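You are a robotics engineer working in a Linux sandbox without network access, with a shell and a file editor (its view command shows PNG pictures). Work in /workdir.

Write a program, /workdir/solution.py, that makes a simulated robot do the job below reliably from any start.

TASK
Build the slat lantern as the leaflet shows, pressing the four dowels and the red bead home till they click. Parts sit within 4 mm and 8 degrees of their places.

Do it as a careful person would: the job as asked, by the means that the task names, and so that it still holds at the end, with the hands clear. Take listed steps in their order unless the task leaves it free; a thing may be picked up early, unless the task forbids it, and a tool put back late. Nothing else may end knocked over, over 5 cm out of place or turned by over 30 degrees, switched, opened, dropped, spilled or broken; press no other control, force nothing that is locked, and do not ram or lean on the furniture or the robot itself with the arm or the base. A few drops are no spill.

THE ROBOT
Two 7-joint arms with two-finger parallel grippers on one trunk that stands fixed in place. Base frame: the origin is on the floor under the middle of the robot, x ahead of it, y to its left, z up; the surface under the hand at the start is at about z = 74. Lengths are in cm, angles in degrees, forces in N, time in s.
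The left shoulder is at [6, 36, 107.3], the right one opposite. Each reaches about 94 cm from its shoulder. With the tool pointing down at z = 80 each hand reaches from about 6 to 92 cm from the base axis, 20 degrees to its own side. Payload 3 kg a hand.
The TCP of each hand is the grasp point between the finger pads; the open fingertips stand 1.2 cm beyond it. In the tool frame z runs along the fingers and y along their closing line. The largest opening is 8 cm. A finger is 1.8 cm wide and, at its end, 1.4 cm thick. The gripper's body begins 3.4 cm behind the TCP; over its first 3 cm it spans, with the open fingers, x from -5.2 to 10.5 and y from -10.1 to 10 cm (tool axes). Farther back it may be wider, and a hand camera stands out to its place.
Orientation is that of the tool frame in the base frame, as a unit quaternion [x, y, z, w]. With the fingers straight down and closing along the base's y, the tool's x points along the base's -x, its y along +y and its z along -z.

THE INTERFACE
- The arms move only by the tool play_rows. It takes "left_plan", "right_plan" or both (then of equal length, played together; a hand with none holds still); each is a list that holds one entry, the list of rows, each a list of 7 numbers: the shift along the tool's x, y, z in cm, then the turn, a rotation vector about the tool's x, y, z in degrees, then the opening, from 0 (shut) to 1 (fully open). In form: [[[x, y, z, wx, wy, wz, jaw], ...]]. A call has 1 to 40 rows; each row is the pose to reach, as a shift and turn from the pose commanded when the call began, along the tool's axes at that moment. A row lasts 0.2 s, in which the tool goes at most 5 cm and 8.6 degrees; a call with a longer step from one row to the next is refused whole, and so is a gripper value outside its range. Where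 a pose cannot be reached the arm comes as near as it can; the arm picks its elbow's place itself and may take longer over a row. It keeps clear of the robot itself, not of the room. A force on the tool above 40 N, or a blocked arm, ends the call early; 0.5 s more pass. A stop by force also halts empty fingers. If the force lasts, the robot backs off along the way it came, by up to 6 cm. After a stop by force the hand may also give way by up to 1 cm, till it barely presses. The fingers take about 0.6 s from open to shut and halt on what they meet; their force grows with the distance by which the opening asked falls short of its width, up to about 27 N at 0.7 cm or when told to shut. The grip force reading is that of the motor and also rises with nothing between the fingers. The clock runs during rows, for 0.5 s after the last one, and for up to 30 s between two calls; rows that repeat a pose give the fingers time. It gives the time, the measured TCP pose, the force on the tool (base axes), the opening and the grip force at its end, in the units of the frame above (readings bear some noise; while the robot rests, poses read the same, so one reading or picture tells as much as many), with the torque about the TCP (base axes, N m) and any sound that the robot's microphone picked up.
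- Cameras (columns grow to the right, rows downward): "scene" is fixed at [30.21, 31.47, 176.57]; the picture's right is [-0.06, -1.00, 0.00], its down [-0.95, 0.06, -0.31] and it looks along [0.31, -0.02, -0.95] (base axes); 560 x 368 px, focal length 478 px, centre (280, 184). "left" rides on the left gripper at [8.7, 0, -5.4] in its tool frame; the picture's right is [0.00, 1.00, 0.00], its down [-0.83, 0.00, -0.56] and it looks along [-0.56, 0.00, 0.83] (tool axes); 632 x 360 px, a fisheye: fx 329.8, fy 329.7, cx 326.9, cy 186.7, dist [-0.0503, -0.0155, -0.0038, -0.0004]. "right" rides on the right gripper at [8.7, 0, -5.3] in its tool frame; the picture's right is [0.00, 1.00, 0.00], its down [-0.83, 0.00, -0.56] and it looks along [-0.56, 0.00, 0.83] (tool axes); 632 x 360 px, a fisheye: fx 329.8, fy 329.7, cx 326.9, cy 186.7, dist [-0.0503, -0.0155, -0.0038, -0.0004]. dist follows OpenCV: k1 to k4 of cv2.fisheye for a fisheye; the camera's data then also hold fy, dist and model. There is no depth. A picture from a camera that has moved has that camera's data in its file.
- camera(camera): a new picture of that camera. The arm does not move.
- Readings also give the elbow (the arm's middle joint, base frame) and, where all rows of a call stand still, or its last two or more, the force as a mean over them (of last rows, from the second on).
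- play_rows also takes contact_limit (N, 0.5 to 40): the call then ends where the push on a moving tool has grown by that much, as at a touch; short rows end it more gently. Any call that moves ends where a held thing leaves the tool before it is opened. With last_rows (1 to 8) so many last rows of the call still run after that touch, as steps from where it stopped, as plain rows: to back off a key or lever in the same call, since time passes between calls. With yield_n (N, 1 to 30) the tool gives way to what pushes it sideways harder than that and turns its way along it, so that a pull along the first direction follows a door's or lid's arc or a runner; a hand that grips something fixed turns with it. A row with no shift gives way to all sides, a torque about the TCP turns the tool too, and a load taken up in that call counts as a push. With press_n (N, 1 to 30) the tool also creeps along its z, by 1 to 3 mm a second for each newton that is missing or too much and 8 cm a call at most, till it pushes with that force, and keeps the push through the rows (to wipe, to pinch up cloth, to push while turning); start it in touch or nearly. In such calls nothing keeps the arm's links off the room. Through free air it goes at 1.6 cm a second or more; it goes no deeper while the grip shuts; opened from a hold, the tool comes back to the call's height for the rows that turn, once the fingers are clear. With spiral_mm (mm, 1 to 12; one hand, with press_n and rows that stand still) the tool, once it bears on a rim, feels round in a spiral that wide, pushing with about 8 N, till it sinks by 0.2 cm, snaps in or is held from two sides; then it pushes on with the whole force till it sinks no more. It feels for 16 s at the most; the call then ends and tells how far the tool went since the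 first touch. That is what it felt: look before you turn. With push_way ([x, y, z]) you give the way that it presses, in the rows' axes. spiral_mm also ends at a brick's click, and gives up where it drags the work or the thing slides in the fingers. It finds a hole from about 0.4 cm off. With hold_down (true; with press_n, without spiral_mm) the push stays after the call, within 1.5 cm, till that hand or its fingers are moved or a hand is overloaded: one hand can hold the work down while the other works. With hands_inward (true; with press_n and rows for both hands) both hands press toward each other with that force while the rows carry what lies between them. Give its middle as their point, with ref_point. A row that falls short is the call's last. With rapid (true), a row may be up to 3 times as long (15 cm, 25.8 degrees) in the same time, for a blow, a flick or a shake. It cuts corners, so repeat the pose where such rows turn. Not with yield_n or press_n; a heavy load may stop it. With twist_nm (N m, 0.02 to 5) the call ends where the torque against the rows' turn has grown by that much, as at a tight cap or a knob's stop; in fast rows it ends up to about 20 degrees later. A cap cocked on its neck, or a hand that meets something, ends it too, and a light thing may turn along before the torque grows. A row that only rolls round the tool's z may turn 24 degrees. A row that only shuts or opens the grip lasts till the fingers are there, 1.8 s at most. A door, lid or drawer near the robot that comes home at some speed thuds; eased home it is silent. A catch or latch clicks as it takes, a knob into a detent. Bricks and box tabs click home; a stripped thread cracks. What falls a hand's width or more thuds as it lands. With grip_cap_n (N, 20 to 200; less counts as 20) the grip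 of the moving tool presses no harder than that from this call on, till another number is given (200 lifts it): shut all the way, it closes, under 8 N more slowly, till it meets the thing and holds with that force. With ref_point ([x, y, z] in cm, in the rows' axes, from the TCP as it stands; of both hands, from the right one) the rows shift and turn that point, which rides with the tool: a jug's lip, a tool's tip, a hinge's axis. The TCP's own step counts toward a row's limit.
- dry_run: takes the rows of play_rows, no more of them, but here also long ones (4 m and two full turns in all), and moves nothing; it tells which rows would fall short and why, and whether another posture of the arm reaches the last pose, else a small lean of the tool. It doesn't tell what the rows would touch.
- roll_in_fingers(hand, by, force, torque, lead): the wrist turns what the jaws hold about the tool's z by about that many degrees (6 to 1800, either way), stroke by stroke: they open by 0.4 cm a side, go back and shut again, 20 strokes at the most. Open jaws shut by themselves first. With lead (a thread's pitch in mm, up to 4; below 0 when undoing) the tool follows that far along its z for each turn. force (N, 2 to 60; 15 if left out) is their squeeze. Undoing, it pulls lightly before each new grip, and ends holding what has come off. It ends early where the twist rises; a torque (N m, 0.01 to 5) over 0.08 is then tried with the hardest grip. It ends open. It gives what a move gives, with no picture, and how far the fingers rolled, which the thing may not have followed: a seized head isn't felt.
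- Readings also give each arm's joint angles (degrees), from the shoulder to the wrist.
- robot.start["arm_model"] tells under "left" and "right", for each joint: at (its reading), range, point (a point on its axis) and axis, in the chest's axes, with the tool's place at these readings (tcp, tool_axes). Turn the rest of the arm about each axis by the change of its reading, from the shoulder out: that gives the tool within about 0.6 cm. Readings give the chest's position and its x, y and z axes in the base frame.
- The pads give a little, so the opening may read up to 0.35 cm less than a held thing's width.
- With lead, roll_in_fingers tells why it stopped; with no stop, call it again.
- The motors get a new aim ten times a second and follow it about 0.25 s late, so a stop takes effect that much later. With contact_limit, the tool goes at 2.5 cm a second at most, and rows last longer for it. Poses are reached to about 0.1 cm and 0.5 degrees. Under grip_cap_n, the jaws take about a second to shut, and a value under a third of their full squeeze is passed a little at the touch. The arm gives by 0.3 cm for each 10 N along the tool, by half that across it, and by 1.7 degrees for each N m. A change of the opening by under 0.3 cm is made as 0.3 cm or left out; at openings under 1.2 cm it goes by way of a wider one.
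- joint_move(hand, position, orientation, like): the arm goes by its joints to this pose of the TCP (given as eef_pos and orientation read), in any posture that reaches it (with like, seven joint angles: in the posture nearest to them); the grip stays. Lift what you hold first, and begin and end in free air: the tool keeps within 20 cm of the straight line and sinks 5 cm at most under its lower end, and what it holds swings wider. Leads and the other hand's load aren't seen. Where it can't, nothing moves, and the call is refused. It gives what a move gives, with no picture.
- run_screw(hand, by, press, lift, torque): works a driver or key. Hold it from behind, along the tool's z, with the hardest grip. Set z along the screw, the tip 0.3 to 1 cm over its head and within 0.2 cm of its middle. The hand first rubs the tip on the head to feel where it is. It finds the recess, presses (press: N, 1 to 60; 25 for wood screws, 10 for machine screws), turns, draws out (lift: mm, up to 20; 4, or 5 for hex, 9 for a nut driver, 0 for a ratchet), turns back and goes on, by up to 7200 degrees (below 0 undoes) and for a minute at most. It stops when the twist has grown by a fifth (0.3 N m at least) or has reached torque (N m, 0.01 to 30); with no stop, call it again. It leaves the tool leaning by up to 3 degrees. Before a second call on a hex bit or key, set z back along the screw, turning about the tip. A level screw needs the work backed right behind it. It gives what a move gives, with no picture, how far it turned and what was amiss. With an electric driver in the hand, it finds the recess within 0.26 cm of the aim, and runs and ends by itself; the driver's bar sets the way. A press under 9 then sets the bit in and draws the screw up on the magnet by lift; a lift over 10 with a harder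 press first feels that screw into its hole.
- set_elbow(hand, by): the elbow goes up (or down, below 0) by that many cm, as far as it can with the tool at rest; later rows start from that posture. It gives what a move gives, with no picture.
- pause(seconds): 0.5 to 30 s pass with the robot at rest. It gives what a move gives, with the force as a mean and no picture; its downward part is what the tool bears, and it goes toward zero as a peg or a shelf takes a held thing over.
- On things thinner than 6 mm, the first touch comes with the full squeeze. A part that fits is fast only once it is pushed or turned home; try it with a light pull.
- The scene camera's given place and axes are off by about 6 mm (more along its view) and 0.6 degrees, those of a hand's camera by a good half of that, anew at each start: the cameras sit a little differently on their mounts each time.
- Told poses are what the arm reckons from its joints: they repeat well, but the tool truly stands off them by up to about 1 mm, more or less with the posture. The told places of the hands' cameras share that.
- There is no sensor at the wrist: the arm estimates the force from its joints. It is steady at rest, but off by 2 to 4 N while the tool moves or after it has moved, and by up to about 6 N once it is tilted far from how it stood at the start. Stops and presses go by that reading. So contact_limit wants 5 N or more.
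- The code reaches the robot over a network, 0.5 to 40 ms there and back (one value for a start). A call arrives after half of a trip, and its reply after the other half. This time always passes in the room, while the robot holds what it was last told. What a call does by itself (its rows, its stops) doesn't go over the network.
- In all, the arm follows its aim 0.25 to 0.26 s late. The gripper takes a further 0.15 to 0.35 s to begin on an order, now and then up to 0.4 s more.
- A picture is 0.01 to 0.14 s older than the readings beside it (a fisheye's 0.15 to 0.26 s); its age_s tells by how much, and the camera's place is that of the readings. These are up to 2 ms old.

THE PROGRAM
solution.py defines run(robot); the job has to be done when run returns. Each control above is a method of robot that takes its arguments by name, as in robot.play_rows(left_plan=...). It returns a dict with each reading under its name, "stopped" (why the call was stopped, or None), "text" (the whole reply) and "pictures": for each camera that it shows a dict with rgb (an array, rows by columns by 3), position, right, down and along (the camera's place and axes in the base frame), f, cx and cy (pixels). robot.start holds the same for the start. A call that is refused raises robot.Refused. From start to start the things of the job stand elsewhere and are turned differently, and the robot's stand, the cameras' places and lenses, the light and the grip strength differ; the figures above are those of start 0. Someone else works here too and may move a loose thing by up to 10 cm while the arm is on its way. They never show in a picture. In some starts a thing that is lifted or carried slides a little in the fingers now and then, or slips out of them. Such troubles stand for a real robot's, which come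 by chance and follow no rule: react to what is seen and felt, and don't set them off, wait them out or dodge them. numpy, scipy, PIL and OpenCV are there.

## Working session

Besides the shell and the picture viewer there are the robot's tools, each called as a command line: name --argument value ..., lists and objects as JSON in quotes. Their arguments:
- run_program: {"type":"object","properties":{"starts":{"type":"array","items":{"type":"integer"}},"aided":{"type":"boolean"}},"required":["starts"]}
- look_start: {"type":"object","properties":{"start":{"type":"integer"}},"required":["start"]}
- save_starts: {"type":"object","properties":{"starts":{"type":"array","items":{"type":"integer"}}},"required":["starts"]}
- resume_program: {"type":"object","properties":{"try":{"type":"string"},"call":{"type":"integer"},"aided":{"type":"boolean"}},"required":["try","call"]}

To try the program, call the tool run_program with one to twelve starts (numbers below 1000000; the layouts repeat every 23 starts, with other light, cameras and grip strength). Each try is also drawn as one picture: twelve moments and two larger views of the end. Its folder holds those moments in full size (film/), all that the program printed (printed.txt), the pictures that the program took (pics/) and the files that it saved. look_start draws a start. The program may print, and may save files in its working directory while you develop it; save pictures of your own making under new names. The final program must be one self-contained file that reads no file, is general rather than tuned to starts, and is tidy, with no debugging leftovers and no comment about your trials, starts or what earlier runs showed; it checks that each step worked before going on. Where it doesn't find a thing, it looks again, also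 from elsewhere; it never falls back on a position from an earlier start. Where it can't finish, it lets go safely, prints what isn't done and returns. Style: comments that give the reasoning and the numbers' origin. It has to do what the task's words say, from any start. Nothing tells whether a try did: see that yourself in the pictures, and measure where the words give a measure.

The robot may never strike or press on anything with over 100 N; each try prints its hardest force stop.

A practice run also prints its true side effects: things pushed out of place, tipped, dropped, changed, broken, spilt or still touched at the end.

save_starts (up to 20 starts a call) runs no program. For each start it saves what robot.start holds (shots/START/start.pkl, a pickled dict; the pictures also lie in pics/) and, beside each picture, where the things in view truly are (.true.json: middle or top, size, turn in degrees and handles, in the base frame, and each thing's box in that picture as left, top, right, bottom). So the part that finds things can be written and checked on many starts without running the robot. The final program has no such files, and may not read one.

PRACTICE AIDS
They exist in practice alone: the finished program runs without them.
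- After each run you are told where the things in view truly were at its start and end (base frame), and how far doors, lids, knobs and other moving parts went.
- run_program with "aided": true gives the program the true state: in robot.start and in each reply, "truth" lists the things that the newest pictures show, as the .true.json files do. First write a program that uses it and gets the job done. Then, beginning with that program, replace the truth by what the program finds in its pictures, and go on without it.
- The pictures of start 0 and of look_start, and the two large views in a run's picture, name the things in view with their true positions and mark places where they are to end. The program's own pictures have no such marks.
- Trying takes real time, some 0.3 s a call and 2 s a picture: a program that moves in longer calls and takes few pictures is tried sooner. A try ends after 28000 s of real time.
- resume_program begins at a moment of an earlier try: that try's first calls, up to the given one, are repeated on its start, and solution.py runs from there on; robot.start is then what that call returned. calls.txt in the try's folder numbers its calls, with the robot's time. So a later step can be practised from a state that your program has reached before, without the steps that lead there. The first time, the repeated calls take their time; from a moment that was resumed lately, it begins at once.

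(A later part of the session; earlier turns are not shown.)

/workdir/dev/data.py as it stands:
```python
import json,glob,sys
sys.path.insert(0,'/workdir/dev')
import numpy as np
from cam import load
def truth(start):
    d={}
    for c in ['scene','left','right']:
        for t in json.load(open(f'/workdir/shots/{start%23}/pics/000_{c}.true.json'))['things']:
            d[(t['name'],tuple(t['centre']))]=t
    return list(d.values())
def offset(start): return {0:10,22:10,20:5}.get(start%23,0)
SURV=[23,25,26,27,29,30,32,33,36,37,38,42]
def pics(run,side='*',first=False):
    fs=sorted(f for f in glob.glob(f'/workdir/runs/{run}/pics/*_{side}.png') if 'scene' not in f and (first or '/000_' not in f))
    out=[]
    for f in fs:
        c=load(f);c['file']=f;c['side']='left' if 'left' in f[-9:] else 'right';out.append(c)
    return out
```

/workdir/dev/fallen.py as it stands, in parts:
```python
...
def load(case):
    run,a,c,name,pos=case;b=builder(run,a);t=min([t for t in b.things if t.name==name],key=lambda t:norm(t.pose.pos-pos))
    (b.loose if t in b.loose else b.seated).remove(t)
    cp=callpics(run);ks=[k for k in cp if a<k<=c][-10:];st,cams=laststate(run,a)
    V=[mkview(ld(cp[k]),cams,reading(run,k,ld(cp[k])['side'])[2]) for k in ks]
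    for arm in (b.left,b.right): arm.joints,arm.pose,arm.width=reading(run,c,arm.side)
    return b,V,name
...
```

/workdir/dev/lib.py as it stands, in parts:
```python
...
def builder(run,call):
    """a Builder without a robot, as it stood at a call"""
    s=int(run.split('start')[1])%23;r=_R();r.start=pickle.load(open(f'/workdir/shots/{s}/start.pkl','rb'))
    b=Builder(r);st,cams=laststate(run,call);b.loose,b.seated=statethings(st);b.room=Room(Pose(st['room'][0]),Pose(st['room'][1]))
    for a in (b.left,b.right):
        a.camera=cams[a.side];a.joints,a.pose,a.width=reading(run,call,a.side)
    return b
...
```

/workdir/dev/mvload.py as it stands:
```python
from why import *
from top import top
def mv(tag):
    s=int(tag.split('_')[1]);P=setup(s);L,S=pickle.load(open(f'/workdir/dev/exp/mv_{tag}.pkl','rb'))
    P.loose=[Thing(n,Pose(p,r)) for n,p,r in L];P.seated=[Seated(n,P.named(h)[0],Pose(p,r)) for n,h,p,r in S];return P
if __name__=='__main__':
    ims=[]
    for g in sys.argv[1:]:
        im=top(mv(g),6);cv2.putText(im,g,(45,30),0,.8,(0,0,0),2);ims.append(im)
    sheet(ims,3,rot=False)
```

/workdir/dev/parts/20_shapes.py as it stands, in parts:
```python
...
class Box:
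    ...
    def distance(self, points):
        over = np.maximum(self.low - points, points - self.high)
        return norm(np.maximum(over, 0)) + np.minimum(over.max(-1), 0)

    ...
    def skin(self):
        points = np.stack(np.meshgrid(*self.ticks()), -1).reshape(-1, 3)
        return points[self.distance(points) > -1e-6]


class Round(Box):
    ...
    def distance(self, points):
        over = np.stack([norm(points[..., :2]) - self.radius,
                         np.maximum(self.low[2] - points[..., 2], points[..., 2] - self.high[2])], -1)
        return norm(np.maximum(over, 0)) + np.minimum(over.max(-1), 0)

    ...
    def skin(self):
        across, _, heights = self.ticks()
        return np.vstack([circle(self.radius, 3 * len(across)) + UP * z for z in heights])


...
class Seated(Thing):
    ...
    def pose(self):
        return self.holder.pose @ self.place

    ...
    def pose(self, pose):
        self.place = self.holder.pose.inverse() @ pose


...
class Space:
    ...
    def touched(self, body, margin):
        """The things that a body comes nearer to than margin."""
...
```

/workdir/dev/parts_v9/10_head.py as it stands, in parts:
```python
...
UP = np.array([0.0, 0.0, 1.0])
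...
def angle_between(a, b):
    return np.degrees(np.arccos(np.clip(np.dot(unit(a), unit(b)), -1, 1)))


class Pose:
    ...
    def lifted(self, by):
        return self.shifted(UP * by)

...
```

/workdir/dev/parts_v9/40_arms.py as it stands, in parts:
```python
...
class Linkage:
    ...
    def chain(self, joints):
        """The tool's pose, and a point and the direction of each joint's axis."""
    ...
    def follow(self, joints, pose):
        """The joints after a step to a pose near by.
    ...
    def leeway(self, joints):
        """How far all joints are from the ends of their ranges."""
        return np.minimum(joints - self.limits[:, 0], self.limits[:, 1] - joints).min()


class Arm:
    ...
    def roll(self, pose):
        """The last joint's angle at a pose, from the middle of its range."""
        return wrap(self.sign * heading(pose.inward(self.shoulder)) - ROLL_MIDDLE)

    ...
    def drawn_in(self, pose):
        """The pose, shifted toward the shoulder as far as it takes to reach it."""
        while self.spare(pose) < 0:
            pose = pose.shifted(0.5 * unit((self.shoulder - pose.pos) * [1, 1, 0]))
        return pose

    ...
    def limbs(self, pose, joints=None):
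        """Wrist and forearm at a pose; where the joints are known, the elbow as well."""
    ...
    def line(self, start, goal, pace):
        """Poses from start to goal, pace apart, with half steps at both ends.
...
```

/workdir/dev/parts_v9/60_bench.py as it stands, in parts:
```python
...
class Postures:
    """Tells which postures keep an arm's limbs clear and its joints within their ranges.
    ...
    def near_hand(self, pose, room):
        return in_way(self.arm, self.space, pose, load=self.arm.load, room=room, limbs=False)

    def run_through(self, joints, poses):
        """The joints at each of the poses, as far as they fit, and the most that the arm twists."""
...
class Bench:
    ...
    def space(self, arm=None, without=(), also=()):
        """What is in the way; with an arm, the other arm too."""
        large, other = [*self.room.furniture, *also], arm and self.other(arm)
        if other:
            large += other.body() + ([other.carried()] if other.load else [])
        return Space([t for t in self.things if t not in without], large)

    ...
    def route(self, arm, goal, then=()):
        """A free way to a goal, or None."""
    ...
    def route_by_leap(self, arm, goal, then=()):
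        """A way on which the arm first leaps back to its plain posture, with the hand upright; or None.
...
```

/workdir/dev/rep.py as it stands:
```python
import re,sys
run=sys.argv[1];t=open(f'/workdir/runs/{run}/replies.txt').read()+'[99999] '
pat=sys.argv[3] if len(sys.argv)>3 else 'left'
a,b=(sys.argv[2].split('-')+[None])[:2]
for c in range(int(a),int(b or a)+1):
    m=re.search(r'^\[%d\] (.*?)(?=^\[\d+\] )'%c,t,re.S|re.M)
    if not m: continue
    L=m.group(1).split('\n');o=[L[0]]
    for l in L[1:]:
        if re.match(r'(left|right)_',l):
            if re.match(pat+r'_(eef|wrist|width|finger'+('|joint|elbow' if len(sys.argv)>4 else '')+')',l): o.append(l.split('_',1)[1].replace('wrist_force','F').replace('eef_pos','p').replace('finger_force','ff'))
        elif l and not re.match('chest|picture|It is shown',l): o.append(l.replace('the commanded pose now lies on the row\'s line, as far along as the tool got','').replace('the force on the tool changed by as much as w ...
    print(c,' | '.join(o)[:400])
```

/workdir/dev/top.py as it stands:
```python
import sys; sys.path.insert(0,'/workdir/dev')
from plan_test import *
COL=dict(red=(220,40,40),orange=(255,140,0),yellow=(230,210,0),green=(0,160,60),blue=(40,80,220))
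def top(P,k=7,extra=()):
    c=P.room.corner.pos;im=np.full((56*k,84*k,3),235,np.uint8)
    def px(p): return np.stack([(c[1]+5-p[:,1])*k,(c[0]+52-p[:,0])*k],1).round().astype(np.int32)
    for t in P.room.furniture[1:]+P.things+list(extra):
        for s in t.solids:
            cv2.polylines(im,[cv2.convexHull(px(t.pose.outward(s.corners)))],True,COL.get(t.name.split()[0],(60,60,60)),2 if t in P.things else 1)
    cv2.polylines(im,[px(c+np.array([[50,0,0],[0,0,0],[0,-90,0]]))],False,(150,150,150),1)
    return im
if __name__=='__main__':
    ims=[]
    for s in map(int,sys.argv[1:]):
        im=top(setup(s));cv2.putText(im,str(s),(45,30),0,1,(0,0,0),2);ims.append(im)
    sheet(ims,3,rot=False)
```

```bash
cd /workdir/dev; python3 - <<'E'
import pickle
for k,c in enumerate((185,214,401)):
    st=pickle.load(open(f'/workdir/runs/033_start156/state{c:04d}.pkl','rb')); pickle.dump((st['loose'],st['seated']),open(f'exp/mv_9_18_{k}.pkl','wb'))
E
python3 mvload.py 9_18_0 9_18_1 9_18_2; cat why.py; sed -n '/^\[222\]/,$p' ../runs/033_start156/trace.txt | sed 's/stopped in row \([0-9]*\).*as the tool got/STOP/' | grep -v "refit\|press\|None None\|\[\]\|gone" | cut -c1-200 | head -50
```

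```text
import sys; sys.path.insert(0,'/workdir/dev')
from plan_test import *
def parts(P,A,sp,pose,w):
    out=[]
    for n,b,r in [('fing',A.finger_pair(pose,w),FINGER_ROOM)]+[(k,Thing('h',pose,[s]),BODY_ROOM) for k,s in zip('body box cam stalk link knob'.split(),HAND.solids)]+[(l.name,l,BODY_ROOM) for l in A.limbs(pose)]:
        for t in sp.touched(b,r):
            d=min(t.distance(b.skin()).min(),b.distance(t.skin()).min());out.append(f'{n}/{t.name}:{d:.1f}')
    return out
def hard(s,name,xy):
    P=setup(s);t=min(P.named(name),key=lambda t:norm(t.pose.pos[:2]-xy));P.loose=[x for x in P.loose if x is t or x.kind!='slat'];return P,t
def explain(P,arm,goal,then=()):
    sp=P.space(arm)
    print('ROUTE',arm.side,'from',arm.pose.pos,to_vector(arm.pose.rot@DOWN),'to',goal.pos,to_vector(goal.rot@DOWN),'joints',arm.joints.round(),'spare %.1f %.1f roll %.0f %.0f steep %.0f'%(arm.spare(arm.pose),arm.spare(goal),arm.roll(arm.pose),arm.roll(goal),angle_between(goal.rot[:,2],-UP)))
    for nm,p in(('start',arm.pose),('goal',goal)):
        print(' ',nm,[t.name for t in in_way(arm,sp,p,load=arm.load,room=.1,limbs=False)],[t.name for t in in_way(arm,sp,p,load=arm.load,room=.35,limbs=False)],parts(P,arm,sp,p,arm.width))
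    W=[];we=Postures.with_elbow
    def w2(*a): W.append(a);return we(*a)
    Postures.with_elbow=w2;r=P.route(arm,goal,then);Postures.with_elbow=we;print('  elbow tries',len(W),'ok' if r else 'NONE')
    for a in W[:1]+W[-1:]:
        poses=[arm.pose,*a[1],*then];j=arm.joints;k=0
        for u,v in zip(poses,poses[1:]):
            for p in arm.line(u,v,2.5):
                j=arm.linkage.follow(j,p);T=[(l.name,t.name) for l in arm.limbs(arm.linkage.chain(j)[0],j) for t in sp.touched(l,BODY_ROOM)]
                if (T or arm.linkage.leeway(j)<3 or abs(j[2])>TWIST_MOST) and k<1: print('   bad',p.pos,j.round(),T);k+=1
        print('   end',j.round(),T,arm.linkage.leeway(j))
    return r
[222] sits dowel 0.00 [0. 0. 0.] (4.30,4.30,0.95 r[ 0.  0. -0.]) top [ 4.3   4.3  11.15]
[222] anyhow dowel [(0.41, array([73.94,  6.5 , 74.4 ]), 90, True)]
[222] missing dowel (69.44,8.91,74.40 r[80.4 48.1 48.1]) 90.00
[223] travel right 2 None [ 63.07 -18.24 100.  ] [ 31.6  12.9 -15.  113.2   4.1  54.2  -5.4] [ 19.69 -30.1  136.31]
[225] travel right 3 None [ 80.51 -22.22 101.98] [ 18.3  51.2 -15.7  48.2  11.   86.7 -13.5] [ 34.79 -28.78 120.9 ]
[227] travel right 2 None [69.01 -4.22 96.1 ] [ 31.4  33.9  -5.8  86.5   3.9  59.7 -50.1] [ 27.28 -24.01 129.  ]
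[229] travel right 3 None [ 71.04 -12.15  96.92] [ 36.   32.3 -19.5  89.8  12.1  60.   23. ] [ 26.59 -24.5  129.91]
[231] anyhow red slat [(0.9, array([79.97, 50.52, 74.75]), 0, True), (0.83, array([83.22, 45.5 , 76.88]), 22, False), (0.77, array([82.96, 45.5 , 76.88]), 22, False), (0.83, array([82.29, 45.96, 76.59
[231] missing red slat (79.97,50.52,74.00 r[ 0.   0.  -2.7]) 0.00
[231] anyhow orange slat [(0.54, array([64.34, 27.54, 74.75]), 0, True), (0.75, array([64.49, 22.98, 77.69]), 78, False), (0.59, array([74.74, 27.58, 77.75]), 23, False), (0.53, array([72.83, 21.17, 8
[231] missing orange slat (63.79,23.19,77.54 r[ -77.8   58.3 -112.9]) 77.90
[231] anyhow yellow slat [(0.69, array([76.04, 37.52, 74.75]), 0, True)]
[231] missing yellow slat (76.04,37.52,74.00 r[ 0.   0.  -2.8]) 0.00
[231] anyhow yellow slat [(0.5, array([71.35, 31.92, 77.78]), 32, False), (0.48, array([74.86, 32.47, 77.44]), 17, False), (0.52, array([74.94, 32.52, 77.4 ]), 50, False)]
[231] missing yellow slat (75.12,31.97,76.91 r[-50.9   2.1  37.1]) 50.01
[231] anyhow blue slat [(1.14, array([66.84,  6.54, 74.75]), 0, True), (1.15, array([66.85,  6.54, 74.75]), 0, True), (1.15, array([66.85,  6.54, 74.75]), 0, True), (0.84, array([66.84,  6.42, 74.9 ])
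[231] missing blue slat (66.85,6.54,74.00 r[-0.   0.  -5.8]) 0.00
[231] anyhow blue slat [(1.19, array([60.72, 20.83, 74.75]), 0, True), (0.93, array([62.23, 17.49, 77.39]), 30, False), (0.93, array([62.23, 17.48, 77.4 ]), 30, False), (0.82, array([63.64, 16.65, 77.
[231] missing blue slat (60.72,20.83,74.00 r[ 0.   0.  -0.1]) 0.00
[231] ===== dowel : shift orange slat left [63.79 23.19 77.54] 12 4 3.00 (61.75,33.80,79.60 r[ -0. -90.  -0.])
[232] TROUBLE there is no free way for the left hand
[233] travel right 2 None [ 58.03 -12.17 100.1 ] [ 43.3   9.  -19.3 118.4   3.8  53.3  22.1] [ 17.08 -29.31 137.31]
[235] travel right 3 None [ 76.01 -16.2  101.94] [ 27.1  40.9 -17.9  66.7  12.8  78.9   9.6] [ 30.92 -26.09 126.1 ]
[238] travel right 2 None [66.08 -6.26 97.15] [ 38.4  27.4 -14.2  96.2   8.   57.5  51.5] [ 24.19 -24.11 131.7 ]
[241] travel right 2 None [ 63.01 -18.24 100.04] [ 34.1  13.  -17.8 113.2   5.   54.4  -5.9] [ 19.6  -29.78 136.29]
[243] travel right 3 None [ 80.54 -22.22 101.99] [ 19.2  51.5 -17.5  48.   12.3  86.8 -13.7] [ 34.79 -28.61 120.78]
[245] travel right 2 None [68.9  -4.24 96.04] [ 32.9  33.9  -7.7  86.6   5.2  60.  -51.3] [ 27.1  -23.72 128.99]
[247] travel right 3 None [ 71.08 -12.19  97.08] [ 39.4  33.  -23.7  89.6  14.5  60.6  21.8] [ 26.29 -23.6  129.7 ]
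[249] posture [17.5 30.7  3.2 90.  -2.3 59.2 31.3] [ 0.14 -0.13 -0.25  0.09 -0.2  -0.26  0.02] [ 28.   -28.61 130.28]
[250] anyhow red slat [(0.94, array([80.01, 50.88, 74.75]), 0, True), (0.83, array([83.15, 45.42, 76.91]), 22, False), (0.83, array([83.16, 45.52, 76.87]), 22, False), (0.85, array([82.93, 45.42, 76.8
[250] missing red slat (80.01,50.88,74.00 r[ 0.   0.  -9.3]) 0.00
[250] anyhow orange slat [(0.52, array([64.01, 27.46, 74.75]), 0, True), (0.81, array([64.64, 23.09, 77.61]), 32, False), (0.75, array([64.93, 22.58, 77.87]), 37, False), (0.89, array([64.09, 23.23, 7
[250] missing orange slat (63.41,23.50,77.34 r[ -74.    62.  -116.4]) 76.43
[250] anyhow yellow slat [(0.72, array([76.11, 37.47, 74.75]), 0, True)]
[250] missing yellow slat (76.11,37.47,74.00 r[ 0.   0.  -2.3]) 0.00
[250] anyhow blue slat [(1.11, array([60.65, 20.87, 74.75]), 0, True), (0.86, array([63.02, 16.74, 77.91]), 68, False), (0.78, array([64.48, 16.82, 77.71]), 86, False)]
[250] missing blue slat (60.65,20.87,74.00 r[ 0.  0. -1.]) 0.00
[250] ===== dowel : shift orange slat left [63.41 23.5  77.34] 12 4 3.00 (61.75,33.80,79.60 r[ -0. -90.  -0.])
[253] posture [  3.7  23.5  13.3 120.1  -8.8  37.2  91.2] [ 1.86 -0.23 -1.95  0.13  1.29 -0.28 -1.17] [ 25.79  32.79 133.1 ]
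[254] travel left 4 None [61.9  18.88 86.91] [ 12.8  23.2   6.3 119.5 -23.2  39.2 105.6] [ 25.32  30.69 133.11]
[255] TROUBLE the orange slat isn't where it was
[256] travel left 3 None [57.95 35.8  96.97] [ -5.2   2.9   5.4 131.2   0.   45.9   0.4] [ 15.83  36.1  138.49]
[258] travel left 3 None [ 71.99  37.68 101.92] [-4.6 28.6  4.2 84.2 -2.7 77.3  0.1] [ 28.29  37.2  131.09]
[260] travel left 2 None [70.02 21.8  95.06] [ -4.7  27.2  19.4 100.8 -10.5  54.2 -51.4] [ 27.51  35.   131.88]
[262] travel left 2 None [68.   15.79 94.04] [  9.6  26.2   9.4 102.5  -5.1  51.7  21.1] [ 26.69  31.08 132.1 ]
[264] travel left 3 None [70.02  9.8  94.98] [21.4 31.8  1.1 91.4 -1.  56.6 78. ] [ 28.01  27.2  129.8 ]
[266] travel left 3 None [59.98 -0.24 99.  ] [ 21.1  22.5  14.5 100.8  -6.7  57.4  23.1] [ 23.4   27.09 133.39]
[269] travel right 2 None [ 58.01 -12.22 100.07] [ 15.6   8.5   9.3 118.7  -1.7  53.   25.6] [ 17.89 -31.3  137.3 ]
[271] travel right 3 None [ 75.92 -16.23 101.95] [11.6 39.5  5.8 67.4 -2.3 77.9 16.9] [ 31.68 -29.88 126.49]
[273] travel right 2 None [64.09  1.83 96.01] [ 19.1  32.7  17.2  89.9 -10.9  59.1 -15.4] [ 27.59 -25.9  129.61]
```

View /workdir/v/a.png

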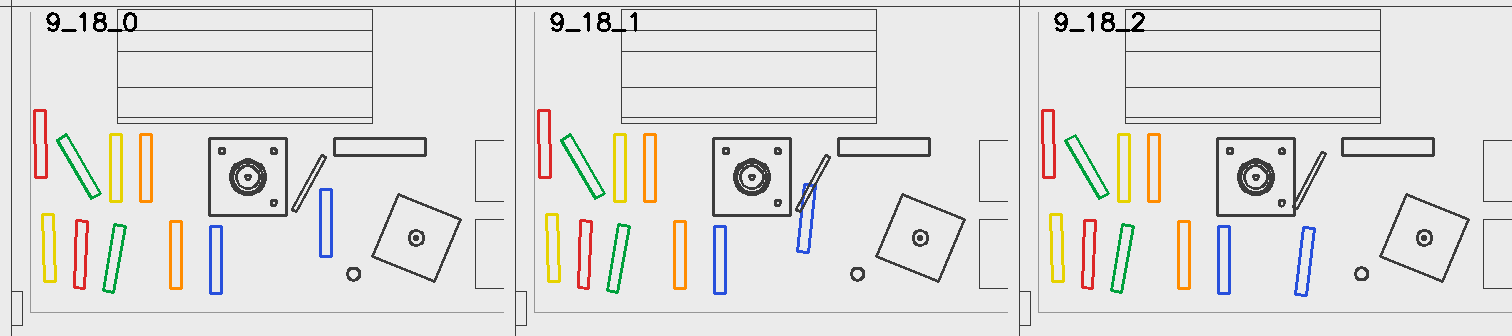

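```bash
cd /workdir/dev; cat fallen.py stuck.py; cat > t_st.py <<'E'
from why import *
import lib
b=lib.builder('033_start156',214)
A=b.left; print(A.joints,A.pose.pos,A.width)
lib.Postures
r=b.route(A,A.rest); print(r)
po=lib.Postures(A,b.space(A)); print(po.room,po.most,po.leeway,[t.name for t in po.near_hand(A.pose,.1)])
print(b.route_by_leap(A,A.rest))
for rise in (0,3,7,12):
    start=A.drawn_in(A.pose.lifted(rise)); j,tw=po.run_through(A.joints,[A.pose,start]); print(rise,j[-1].round(),tw,[[t.name for t in po.near_hand(p,.1)] for p in A.line(A.pose,start,1)])
E
python3 t_st.py
```

```text
import sys,re,time; sys.path.insert(0,'/workdir/dev')
import lib
from lib import *
def cases(runs):
    """(run, drop call, end call, name, where) for each injected or real drop"""
    out=[]
    for run in runs:
        L=open(f'/workdir/runs/{run}/trace.txt').read().splitlines();last=None;src=None
        for l in L:
            c=int(l[1:l.index(']')])
            m=re.search(r'===== .* : \w+ (.*) (left|right) \[(.*?)\]',l)
            if m: src=(m.group(1),np.array(m.group(3).split(),float));last=c
            m=re.search(r'\] missing (.*?) (\(|None)',l)
            if m and src and m.group(1)==src[0] and last is not None: out.append((run,last,c,*src));last=None
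    return out
def load(case):
    run,a,c,name,pos=case;b=builder(run,a);t=min([t for t in b.things if t.name==name],key=lambda t:norm(t.pose.pos-pos))
    (b.loose if t in b.loose else b.seated).remove(t)
    cp=callpics(run);ks=[k for k in cp if a<k<=c][-10:];st,cams=laststate(run,a)
    V=[mkview(ld(cp[k]),cams,reading(run,k,ld(cp[k])['side'])[2]) for k in ks]
    for arm in (b.left,b.right): arm.joints,arm.pose,arm.width=reading(run,c,arm.side)
    return b,V,name
RUNS=[os.path.basename(r) for r in sorted(glob.glob('/workdir/runs/023_*'))]
if __name__=='__main__':
    C=cases(RUNS if not sys.argv[1:] or not sys.argv[1].startswith('0') or len(sys.argv[1])<3 else [os.path.basename(r) for r in sorted(glob.glob('/workdir/runs/'+sys.argv.pop(1)+'*'))]);ims=[]
    for i,c in enumerate(C):
        if sys.argv[1:] and str(i) not in sys.argv[1:]: continue
        b,V,name=load(c);t0=time.time();S=[]
        lib.trace=lambda *a:S.append(a)
        f=find_anyhow(name,V,b.room,b.things)
        print(i,c[0],c[2],name,f'{time.time()-t0:.0f}s',f and (f.middle.round(1),round(f.pose.tilt),bool(f.rests)),[(float(s),*m.round(1).tolist(),t) for s,m,t,r in S[-1][2]][:4],[(a[1].round(1).tolist(),round(float(a[2]),2)) for a in S[:-1]],flush=True)
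        if f:
            for v in best_views(f,V,b.things,2): ims.append(crop(v,draw(v,[f],1,others=b.things),f.middle,1,110))
    if ims: sheet(ims,6)
import sys,re; sys.path.insert(0,'/workdir/dev')
from why import *
def stuck(run,call):
    """Builder as it stood when a pick (or nothing) had just been done at a call; gives (P, arm, goal, then)"""
    L=open(f'/workdir/runs/{run}/trace.txt').read().splitlines()
    k=max(int(l[1:l.index(']')]) for l in L if '=====' in l and int(l[1:l.index(']')])<=call)
    picked=any('lifted' in l and k<int(l[1:l.index(']')])<=call for l in L)
    P=builder(run,k);o=P.next_option(P.open_steps()[0]);A=o.arm
    for a in (P.left,P.right): a.joints,a.pose,a.width=reading(run,call,a.side)
    print(run,o.action,o.thing.name,A.side,o.grip.pitch,o.grip.offset,picked)
    if not picked: return P,A,A.drawn_in(approach(o.grip.pose)[0]),[o.grip.pose]
    t=o.thing;(P.loose if t in P.loose else P.seated).remove(t);A.load=held(t,o.grip.pose,A.width);A.source=t
    if o.action=='shift':
        e=o.goal@A.load.pose.inverse();return P,A,lift_off(t,e).lifted(slide_of(t.name)),[e]
    en,rel=entry(t.name);return P,A,P.over(A,o.goal,aim_height(t.name)),[P.over(A,o.goal,rel)]
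CASES=[('024_start70',398),('024_start72',451),('024_start74',661),('024_start76',745),('024_start71',719),('024_start70',334)]
if __name__=='__main__':
    for c in CASES:
        P,A,g,th=stuck(*c);t0=time.time()
        def mv(p,**k): print('  getclear',p.pos-A.pose.pos);walk(A,[p])
        A.move=mv;w=P.route(A,g,th) or P.way_out(A,g,th)
        print('  ',f'{time.time()-t0:.0f}s',A.pose.pos,w and [('LEAP',s.pose.pos,s.joints.round()) if isinstance(s,Leap) else s.pos for s in w])
[ -16.9   37.8   32.7  123.9  -63.1    3.1 -131.3] [60.58 10.34 82.86] 0.0
None
-1 50.0 3 []
None
0 [ -17.   38.   33.  124.  -63.    3. -131.] inf [[], []]
3 [ -17.   38.   33.  124.  -63.    3. -131.] inf [[], [], [], []]
7 [ -17.   38.   33.  124.  -63.    3. -131.] inf [[], [], [], [], [], [], [], []]
12 [ -17.   38.   33.  124.  -63.    3. -131.] inf [[], [], [], [], [], [], [], [], [], [], [], [], []]
```

```bash
cd /workdir/dev; cat >> t_st.py <<'E'
sp=b.space(A)
for j in (A.joints,A.linkage.follow(A.joints,A.pose)):
  for l in A.limbs(A.linkage.chain(j)[0],j):
    for t in sp.touched(l,1): print(l.name,t.name,t.pose.pos,min(t.distance(l.skin()).min(),l.distance(t.skin()).min()))
  print(A.linkage.leeway(j), j, A.linkage.chain(j)[0].pos-A.pose.pos)
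print(angle_between(A.pose.rot[:,2],-UP),A.roll(A.pose))
E
python3 t_st.py | tail -12; python3 rep.py 033_start156 195-214 left | cut -c1-200 | tail -22
```

```text
None
-1 50.0 3 []
None
0 [ -17.   38.   33.  124.  -63.    3. -131.] inf [[], []]
3 [ -17.   38.   33.  124.  -63.    3. -131.] inf [[], [], [], []]
7 [ -17.   38.   33.  124.  -63.    3. -131.] inf [[], [], [], [], [], [], [], []]
12 [ -17.   38.   33.  124.  -63.    3. -131.] inf [[], [], [], [], [], [], [], [], [], [], [], [], []]
elbow wall [52.  51.8 74. ] -0.9746314047885165
36.1 [ -16.9   37.8   32.7  123.9  -63.1    3.1 -131.3] [-0.001 -0.063 -0.026]
elbow wall [52.  51.8 74. ] -1.0046087061560685
36.138740336697566 [ -16.999   37.734   32.747  123.961  -63.105    3.139 -131.409] [-0.  0. -0.]
26.78304980405412 -137.67494270342036
195 camera {'camera': 'left'} | taken
196 play_rows {} | time_s: 467.1 | p: [66.95, 1.5, 82.48] | F: [-0.6, -1.2, 0.2] | width: 0.0 | ff: 24.4 | left joints allow a turn about the tool's z of: [260.0, -110.0]
197 play_rows {} | time_s: 473.2 | p: [61.43, 4.45, 83.25] | F: [-0.7, -0.9, 0.9] | width: 0.0 | ff: 24.1 | left joints allow a turn about the tool's z of: [120.0, -310.0]
198 play_rows {} | time_s: 475.6 | p: [60.39, 5.14, 83.3] | F: [0.3, -1.2, -0.5] | width: 0.0 | ff: 24.2 | left joints allow a turn about the tool's z of: [90.0, -350.0]
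199 camera {'camera': 'left'} | taken
200 play_rows {'contact_limit': 10.0} | time_s: 479.5 | p: [62.57, 3.08, 77.43] | F: [-0.6, -0.5, 0.0] | width: 0.0 | ff: 24.3 | left joints allow a turn about the tool's z of: [90.0, -350.0]
201 play_rows {'contact_limit': 5} | time_s: 481.0 | p: [62.57, 3.05, 77.09] | F: [-0.6, -1.3, 0.4] | width: 0.0 | ff: 24.0 | left joints allow a turn about the tool's z of: [90.0, -350.0] | stopped i
202 play_rows {'contact_limit': 10.0} | time_s: 483.5 | p: [62.6, 6.82, 77.04] | F: [0.2, 0.4, 0.0] | width: 0.0 | ff: 24.1 | left joints allow a turn about the tool's z of: [90.0, -360.0]
203 play_rows {} | time_s: 484.4 | p: [62.58, 6.53, 77.04] | F: [1.4, 0.6, 0.3] | width: 0.0 | ff: 24.0 | left joints allow a turn about the tool's z of: [90.0, -360.0]
204 play_rows {} | time_s: 486.3 | p: [60.42, 8.57, 82.89] | F: [-1.7, -1.4, 1.7] | width: 0.0 | ff: 24.1 | left joints allow a turn about the tool's z of: [90.0, -350.0]
205 camera {'camera': 'left'} | taken
206 play_rows {} | time_s: 517.4 | p: [60.42, 8.55, 82.88] | F: [-1.6, -1.7, 1.8] | width: 0.0 | ff: 24.4 | left joints allow a turn about the tool's z of: [90.0, -350.0]
207 play_rows {} | time_s: 519.1 | p: [60.48, 6.84, 83.26] | F: [-0.4, 0.4, 2.0] | width: 0.0 | ff: 24.5 | left joints allow a turn about the tool's z of: [90.0, -350.0]
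208 camera {'camera': 'left'} | taken
209 play_rows {'contact_limit': 10.0} | time_s: 523.1 | p: [62.47, 4.77, 77.45] | F: [-0.2, 0.1, 0.5] | width: 0.0 | ff: 23.9 | left joints allow a turn about the tool's z of: [90.0, -360.0]
210 play_rows {'contact_limit': 5} | time_s: 524.4 | p: [62.48, 4.78, 77.09] | F: [0.5, -1.3, 1.2] | width: 0.0 | ff: 24.3 | left joints allow a turn about the tool's z of: [90.0, -360.0] | stopped in
211 play_rows {'contact_limit': 10.0} | time_s: 526.9 | p: [62.63, 8.54, 77.08] | F: [0.2, -0.9, 1.0] | width: 0.0 | ff: 24.2 | left joints allow a turn about the tool's z of: [90.0, -360.0]
212 play_rows {} | time_s: 527.8 | p: [62.63, 8.29, 77.06] | F: [-0.1, -1.2, 1.4] | width: 0.0 | ff: 24.3 | left joints allow a turn about the tool's z of: [90.0, -360.0]
213 play_rows {} | time_s: 529.7 | p: [60.58, 10.34, 82.86] | F: [-0.4, -1.3, 0.5] | width: 0.0 | ff: 24.5 | left joints allow a turn about the tool's z of: [80.0, -360.0]
214 camera {'camera': 'left'} | taken
```

```bash
cd /workdir/dev; cat plan_test.py moved.py
```

```text
import sys,time; sys.path.insert(0,'/workdir/dev')
from lib import *
class R: pass
LEAF={3:(84,19.2),14:(84,17.3)}
def walk(arm,way,pace=2.5):
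    n=0
    for st in way:
        if isinstance(st,Pose):
            for p in arm.line(arm.pose,st,pace)+[st]: arm.joints=arm.linkage.follow(arm.joints,p)
            arm.pose=st
        else: arm.pose,arm.joints=st;n+=1
    return n
def setup(s):
    r=R();r.start=pickle.load(open(f'/workdir/shots/{s}/start.pkl','rb'))
    P=Builder(r);o=offset(s);f=LEAF.get(s,(83.4,16))
    P.room=Room(standing(51.95,51.75+o),standing(f[0],f[1]+o))
    P.loose=[t for t in truethings(s) if t.name!='dowel'];rack=Thing('rack',standing(79.5,-6.5+o,90));P.loose.append(rack)
    P.seated=[Seated('dowel',rack,Pose([k*4,0,.4])) for k in(-1.5,-.5,.5,1.5)]
    for c in SURV:
        if c%23==s: P.loose+=[Thing(n,Pose(p,r)) for n,p,r in pickle.load(open(f'/workdir/dev/cal/cal{c}.pkl','rb'))[1] if n=='bead']
    if not P.named('bead'): P.loose.append(Thing('bead',next(P.spots(Thing('bead',standing(0,0)),UPRIGHT))))
    walk(P.right,[P.right.rest]);walk(P.left,[tool([56,22,105],0,8)])
    for arm in (P.left,P.right):
        for x,y,z,yaw,pitch in LOOKOUTS[arm.side]:
            if go(P,arm,arm.drawn_in(P.room.corner@tool([x,y,z],yaw,pitch)))=='!': print('no lookout',arm.side,x,y)
        go(P,arm,arm.rest)
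    return P
def go(P,arm,goal,then=()):
    w=P.route(arm,goal,then);L=''
    if not w: w=P.route_by_leap(arm,goal,then);L='LEAP'
    if not w and len(then)>1: w=P.route(arm,goal,then[:1]);L='SHORT'
    if not w: walk(arm,[goal]);return '!'
    top=max(p.pos[2] for p in w if isinstance(p,Pose))-max(arm.pose.pos[2],goal.pos[2])
    n=walk(arm,w);TW.append(abs(arm.joints[2]));J6.append(arm.joints[5])
    return L+'~'*n+(f'^{top:.0f}' if arm.load and top>2.6 else '')
TW=[];J6=[]
def act(P,name,log):
    try: o=P.next_option(name)
    except Trouble: log.append(f'NONE({name}@{[tuple(t.pose.pos[:2].round(1).tolist()) for t in P.named(name)]})');raise
    t=o.thing;A=o.arm;tag=f'{t.name[0]+t.name.split()[-1][0]}{"R" if A is P.right else ""}'+(f'p{o.grip.pitch}' if o.grip.pitch else '')+(f'o{o.grip.offset}' if o.grip.offset else '')
    B=P.other(A)
    if not B.pose.close_to(B.rest): tag+=go(P,B,B.rest).replace('!','!park')
    A.width=o.grip.opening
    nxt=o.grip.pose.shifted(t.pose.rot@o.goal[0].way*o.goal[1]) if o.action=='push' else (o.goal.lifted(2) if o.action=='shift' else (P.base.pose@o.goal).lifted(aim_height(t.name)-o.goal.pos[2]))@held(t,o.grip.pose).pose.inverse()
    tag+=go(P,A,A.drawn_in(approach(o.grip.pose)[0]),[o.grip.pose,nxt]).replace('!','!route');walk(A,[o.grip.pose])
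    if o.action=='push':
        pu,L=o.goal;w=t.pose.rot@pu.way;e=o.grip.pose.shifted(w*(L+.3));walk(A,[e,approach(e)[0]])
        t.pose=pushed(t,pu,L).pose;log.append(("PULL" if pu.in_hole else "PUSH")+f'{(w*L)[:2].round().astype(int)}{"@%.1f"%pu.spot[0] if pu.spot[0] else ""}:{tag}');return False
    load=held(t,o.grip.pose);A.width=width_of(load)
    (P.loose if t in P.loose else P.seated).remove(t)
    walk(A,[lift_off(t,o.grip.pose)]);A.load=load
    try:
        if o.action=='shift':
            p=o.goal;e=p@load.pose.inverse()
            tag+=go(P,A,e.lifted(1+slide_of(t.name)),[e]).replace('!','!carry');walk(A,[e,approach(e)[0]])
            t=Thing(t.name,p) if isinstance(t,Seated) else t;t.pose=p;t.pose=t.laid(t.middle,UPRIGHT).pose if 5<p.tilt<30 else p;P.loose.append(t);log.append('SHIFT'+('' if t.stands else 'end' if t.pose.rot[2,0]**2>.9 else 'side')+':'+tag+str(t.pose.pos[:2].round().astype(int)));return False
        pl=o.goal;e=P.base.pose@pl@load.pose.inverse()
        tag+=go(P,A,e.lifted(aim_height(t.name)-pl.pos[2])).replace('!','!carry');e=e.lifted(entry(t.name)[1]-pl.pos[2]);walk(A,[e,A.drawn_in(approach(e)[0])])
        P.seated.append(Seated(t.name,P.base,pl));log.append(tag if tag[2:] else '.');return True
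    finally: A.load=None
def whole(P,log,most=60):
    skip=set()
    for k in range(most):
        names=[n for n in P.open_steps() if n not in skip]
        if not names: return
        try: act(P,names[0],log)
        except Trouble:
            if names[0] not in('tea light','green slat'): return
            skip.add(names[0]);P.loose=[t for t in P.loose if t.name!=names[0]]
    log.append('LOOP')
if __name__=='__main__':
  for s in [int(a) for a in sys.argv[1:]]:
    t0=time.time();P=setup(s);log=[];whole(P,log)
    print(s,f'{time.time()-t0:.0f}s tw{max(TW):.0f} j6>{min(J6):.0f}',' '.join(log),flush=True)
"""Monte Carlo: the target is moved by 3-10 cm before a pick; is there still a plan?  moved.py SEED layouts"""
from plan_test import *
import plan_test
def clone(P):
    Q=copy.copy(P);Q.left,Q.right=copy.copy(P.left),copy.copy(P.right);m={t:copy.copy(t) for t in P.things}
    Q.loose=[m[t] for t in P.loose];Q.seated=[m[t] for t in P.seated];Q.failed=[]
    for t in Q.seated: t.holder=m[t.holder]
    return Q,m
def moved(Q,t,rng):
    sp=Q.space(without=[t,*Q.on(t)])
    for _ in range(50):
        d=rng.uniform(3,10)*turn('z',rng.uniform(0,360))[:,0];u=t.at(t.pose.shifted(d))
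        if not sp.touched(u,0.3)-{Q.room.table} and Q.room.on_table(u.pose.outward(u.bounds*.9)).all(): t.pose=u.pose;return d
if __name__=='__main__':
  seed=int(sys.argv[1])
  for s in [int(a) for a in sys.argv[2:]]:
    rng=np.random.default_rng(seed*100+s);P=setup(s);n=0;seen=set()
    for k in range(40):
        names=P.open_steps()
        if not names: break
        try: o=P.next_option(names[0])
        except Trouble: break
        t=o.thing
        if t in P.loose and t not in seen:
            seen.add(t);Q,m=clone(P);u=m[t];p0=u.pose.pos.copy();d=moved(Q,u,rng);n+=1
            easy=d is None or o.action=='build' and u.kind!='light' and Q.options([u],True,False,())[:1] and not Q.options([u],True,False,())[0].blockers if u.name==names[0] else False
            if not easy:
                log=[];t0=time.time();p1=u.pose.pos.copy();ok=True;save=[(x.name,x.pose.pos,x.pose.rot) for x in Q.loose],[(x.name,x.holder.name,x.place.pos,x.place.rot) for x in Q.seated]
                try:
                    for j in range(30):
                        if u not in Q.loose: break
                        act(Q,Q.open_steps()[0],log)
                        if u in Q.loose and norm(u.pose.pos-p1)>1 and log[-1].startswith('SHIFT'): break
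                    else: ok=False
                except Trouble: ok=False
                if not ok or any('!' in l for l in log):
                    print('FAIL' if not ok else 'WARN',s,k,u.name,p0[:2].round(1),p1[:2].round(1),round(u.pose.yaw),f'{time.time()-t0:.0f}s',' '.join(log[-4:]),flush=True)
                    pickle.dump(save,open(f'/workdir/dev/exp/mv_{seed}_{s}_{k}.pkl','wb'))
        act(P,names[0],[])
    print('done',s,n,flush=True)
```

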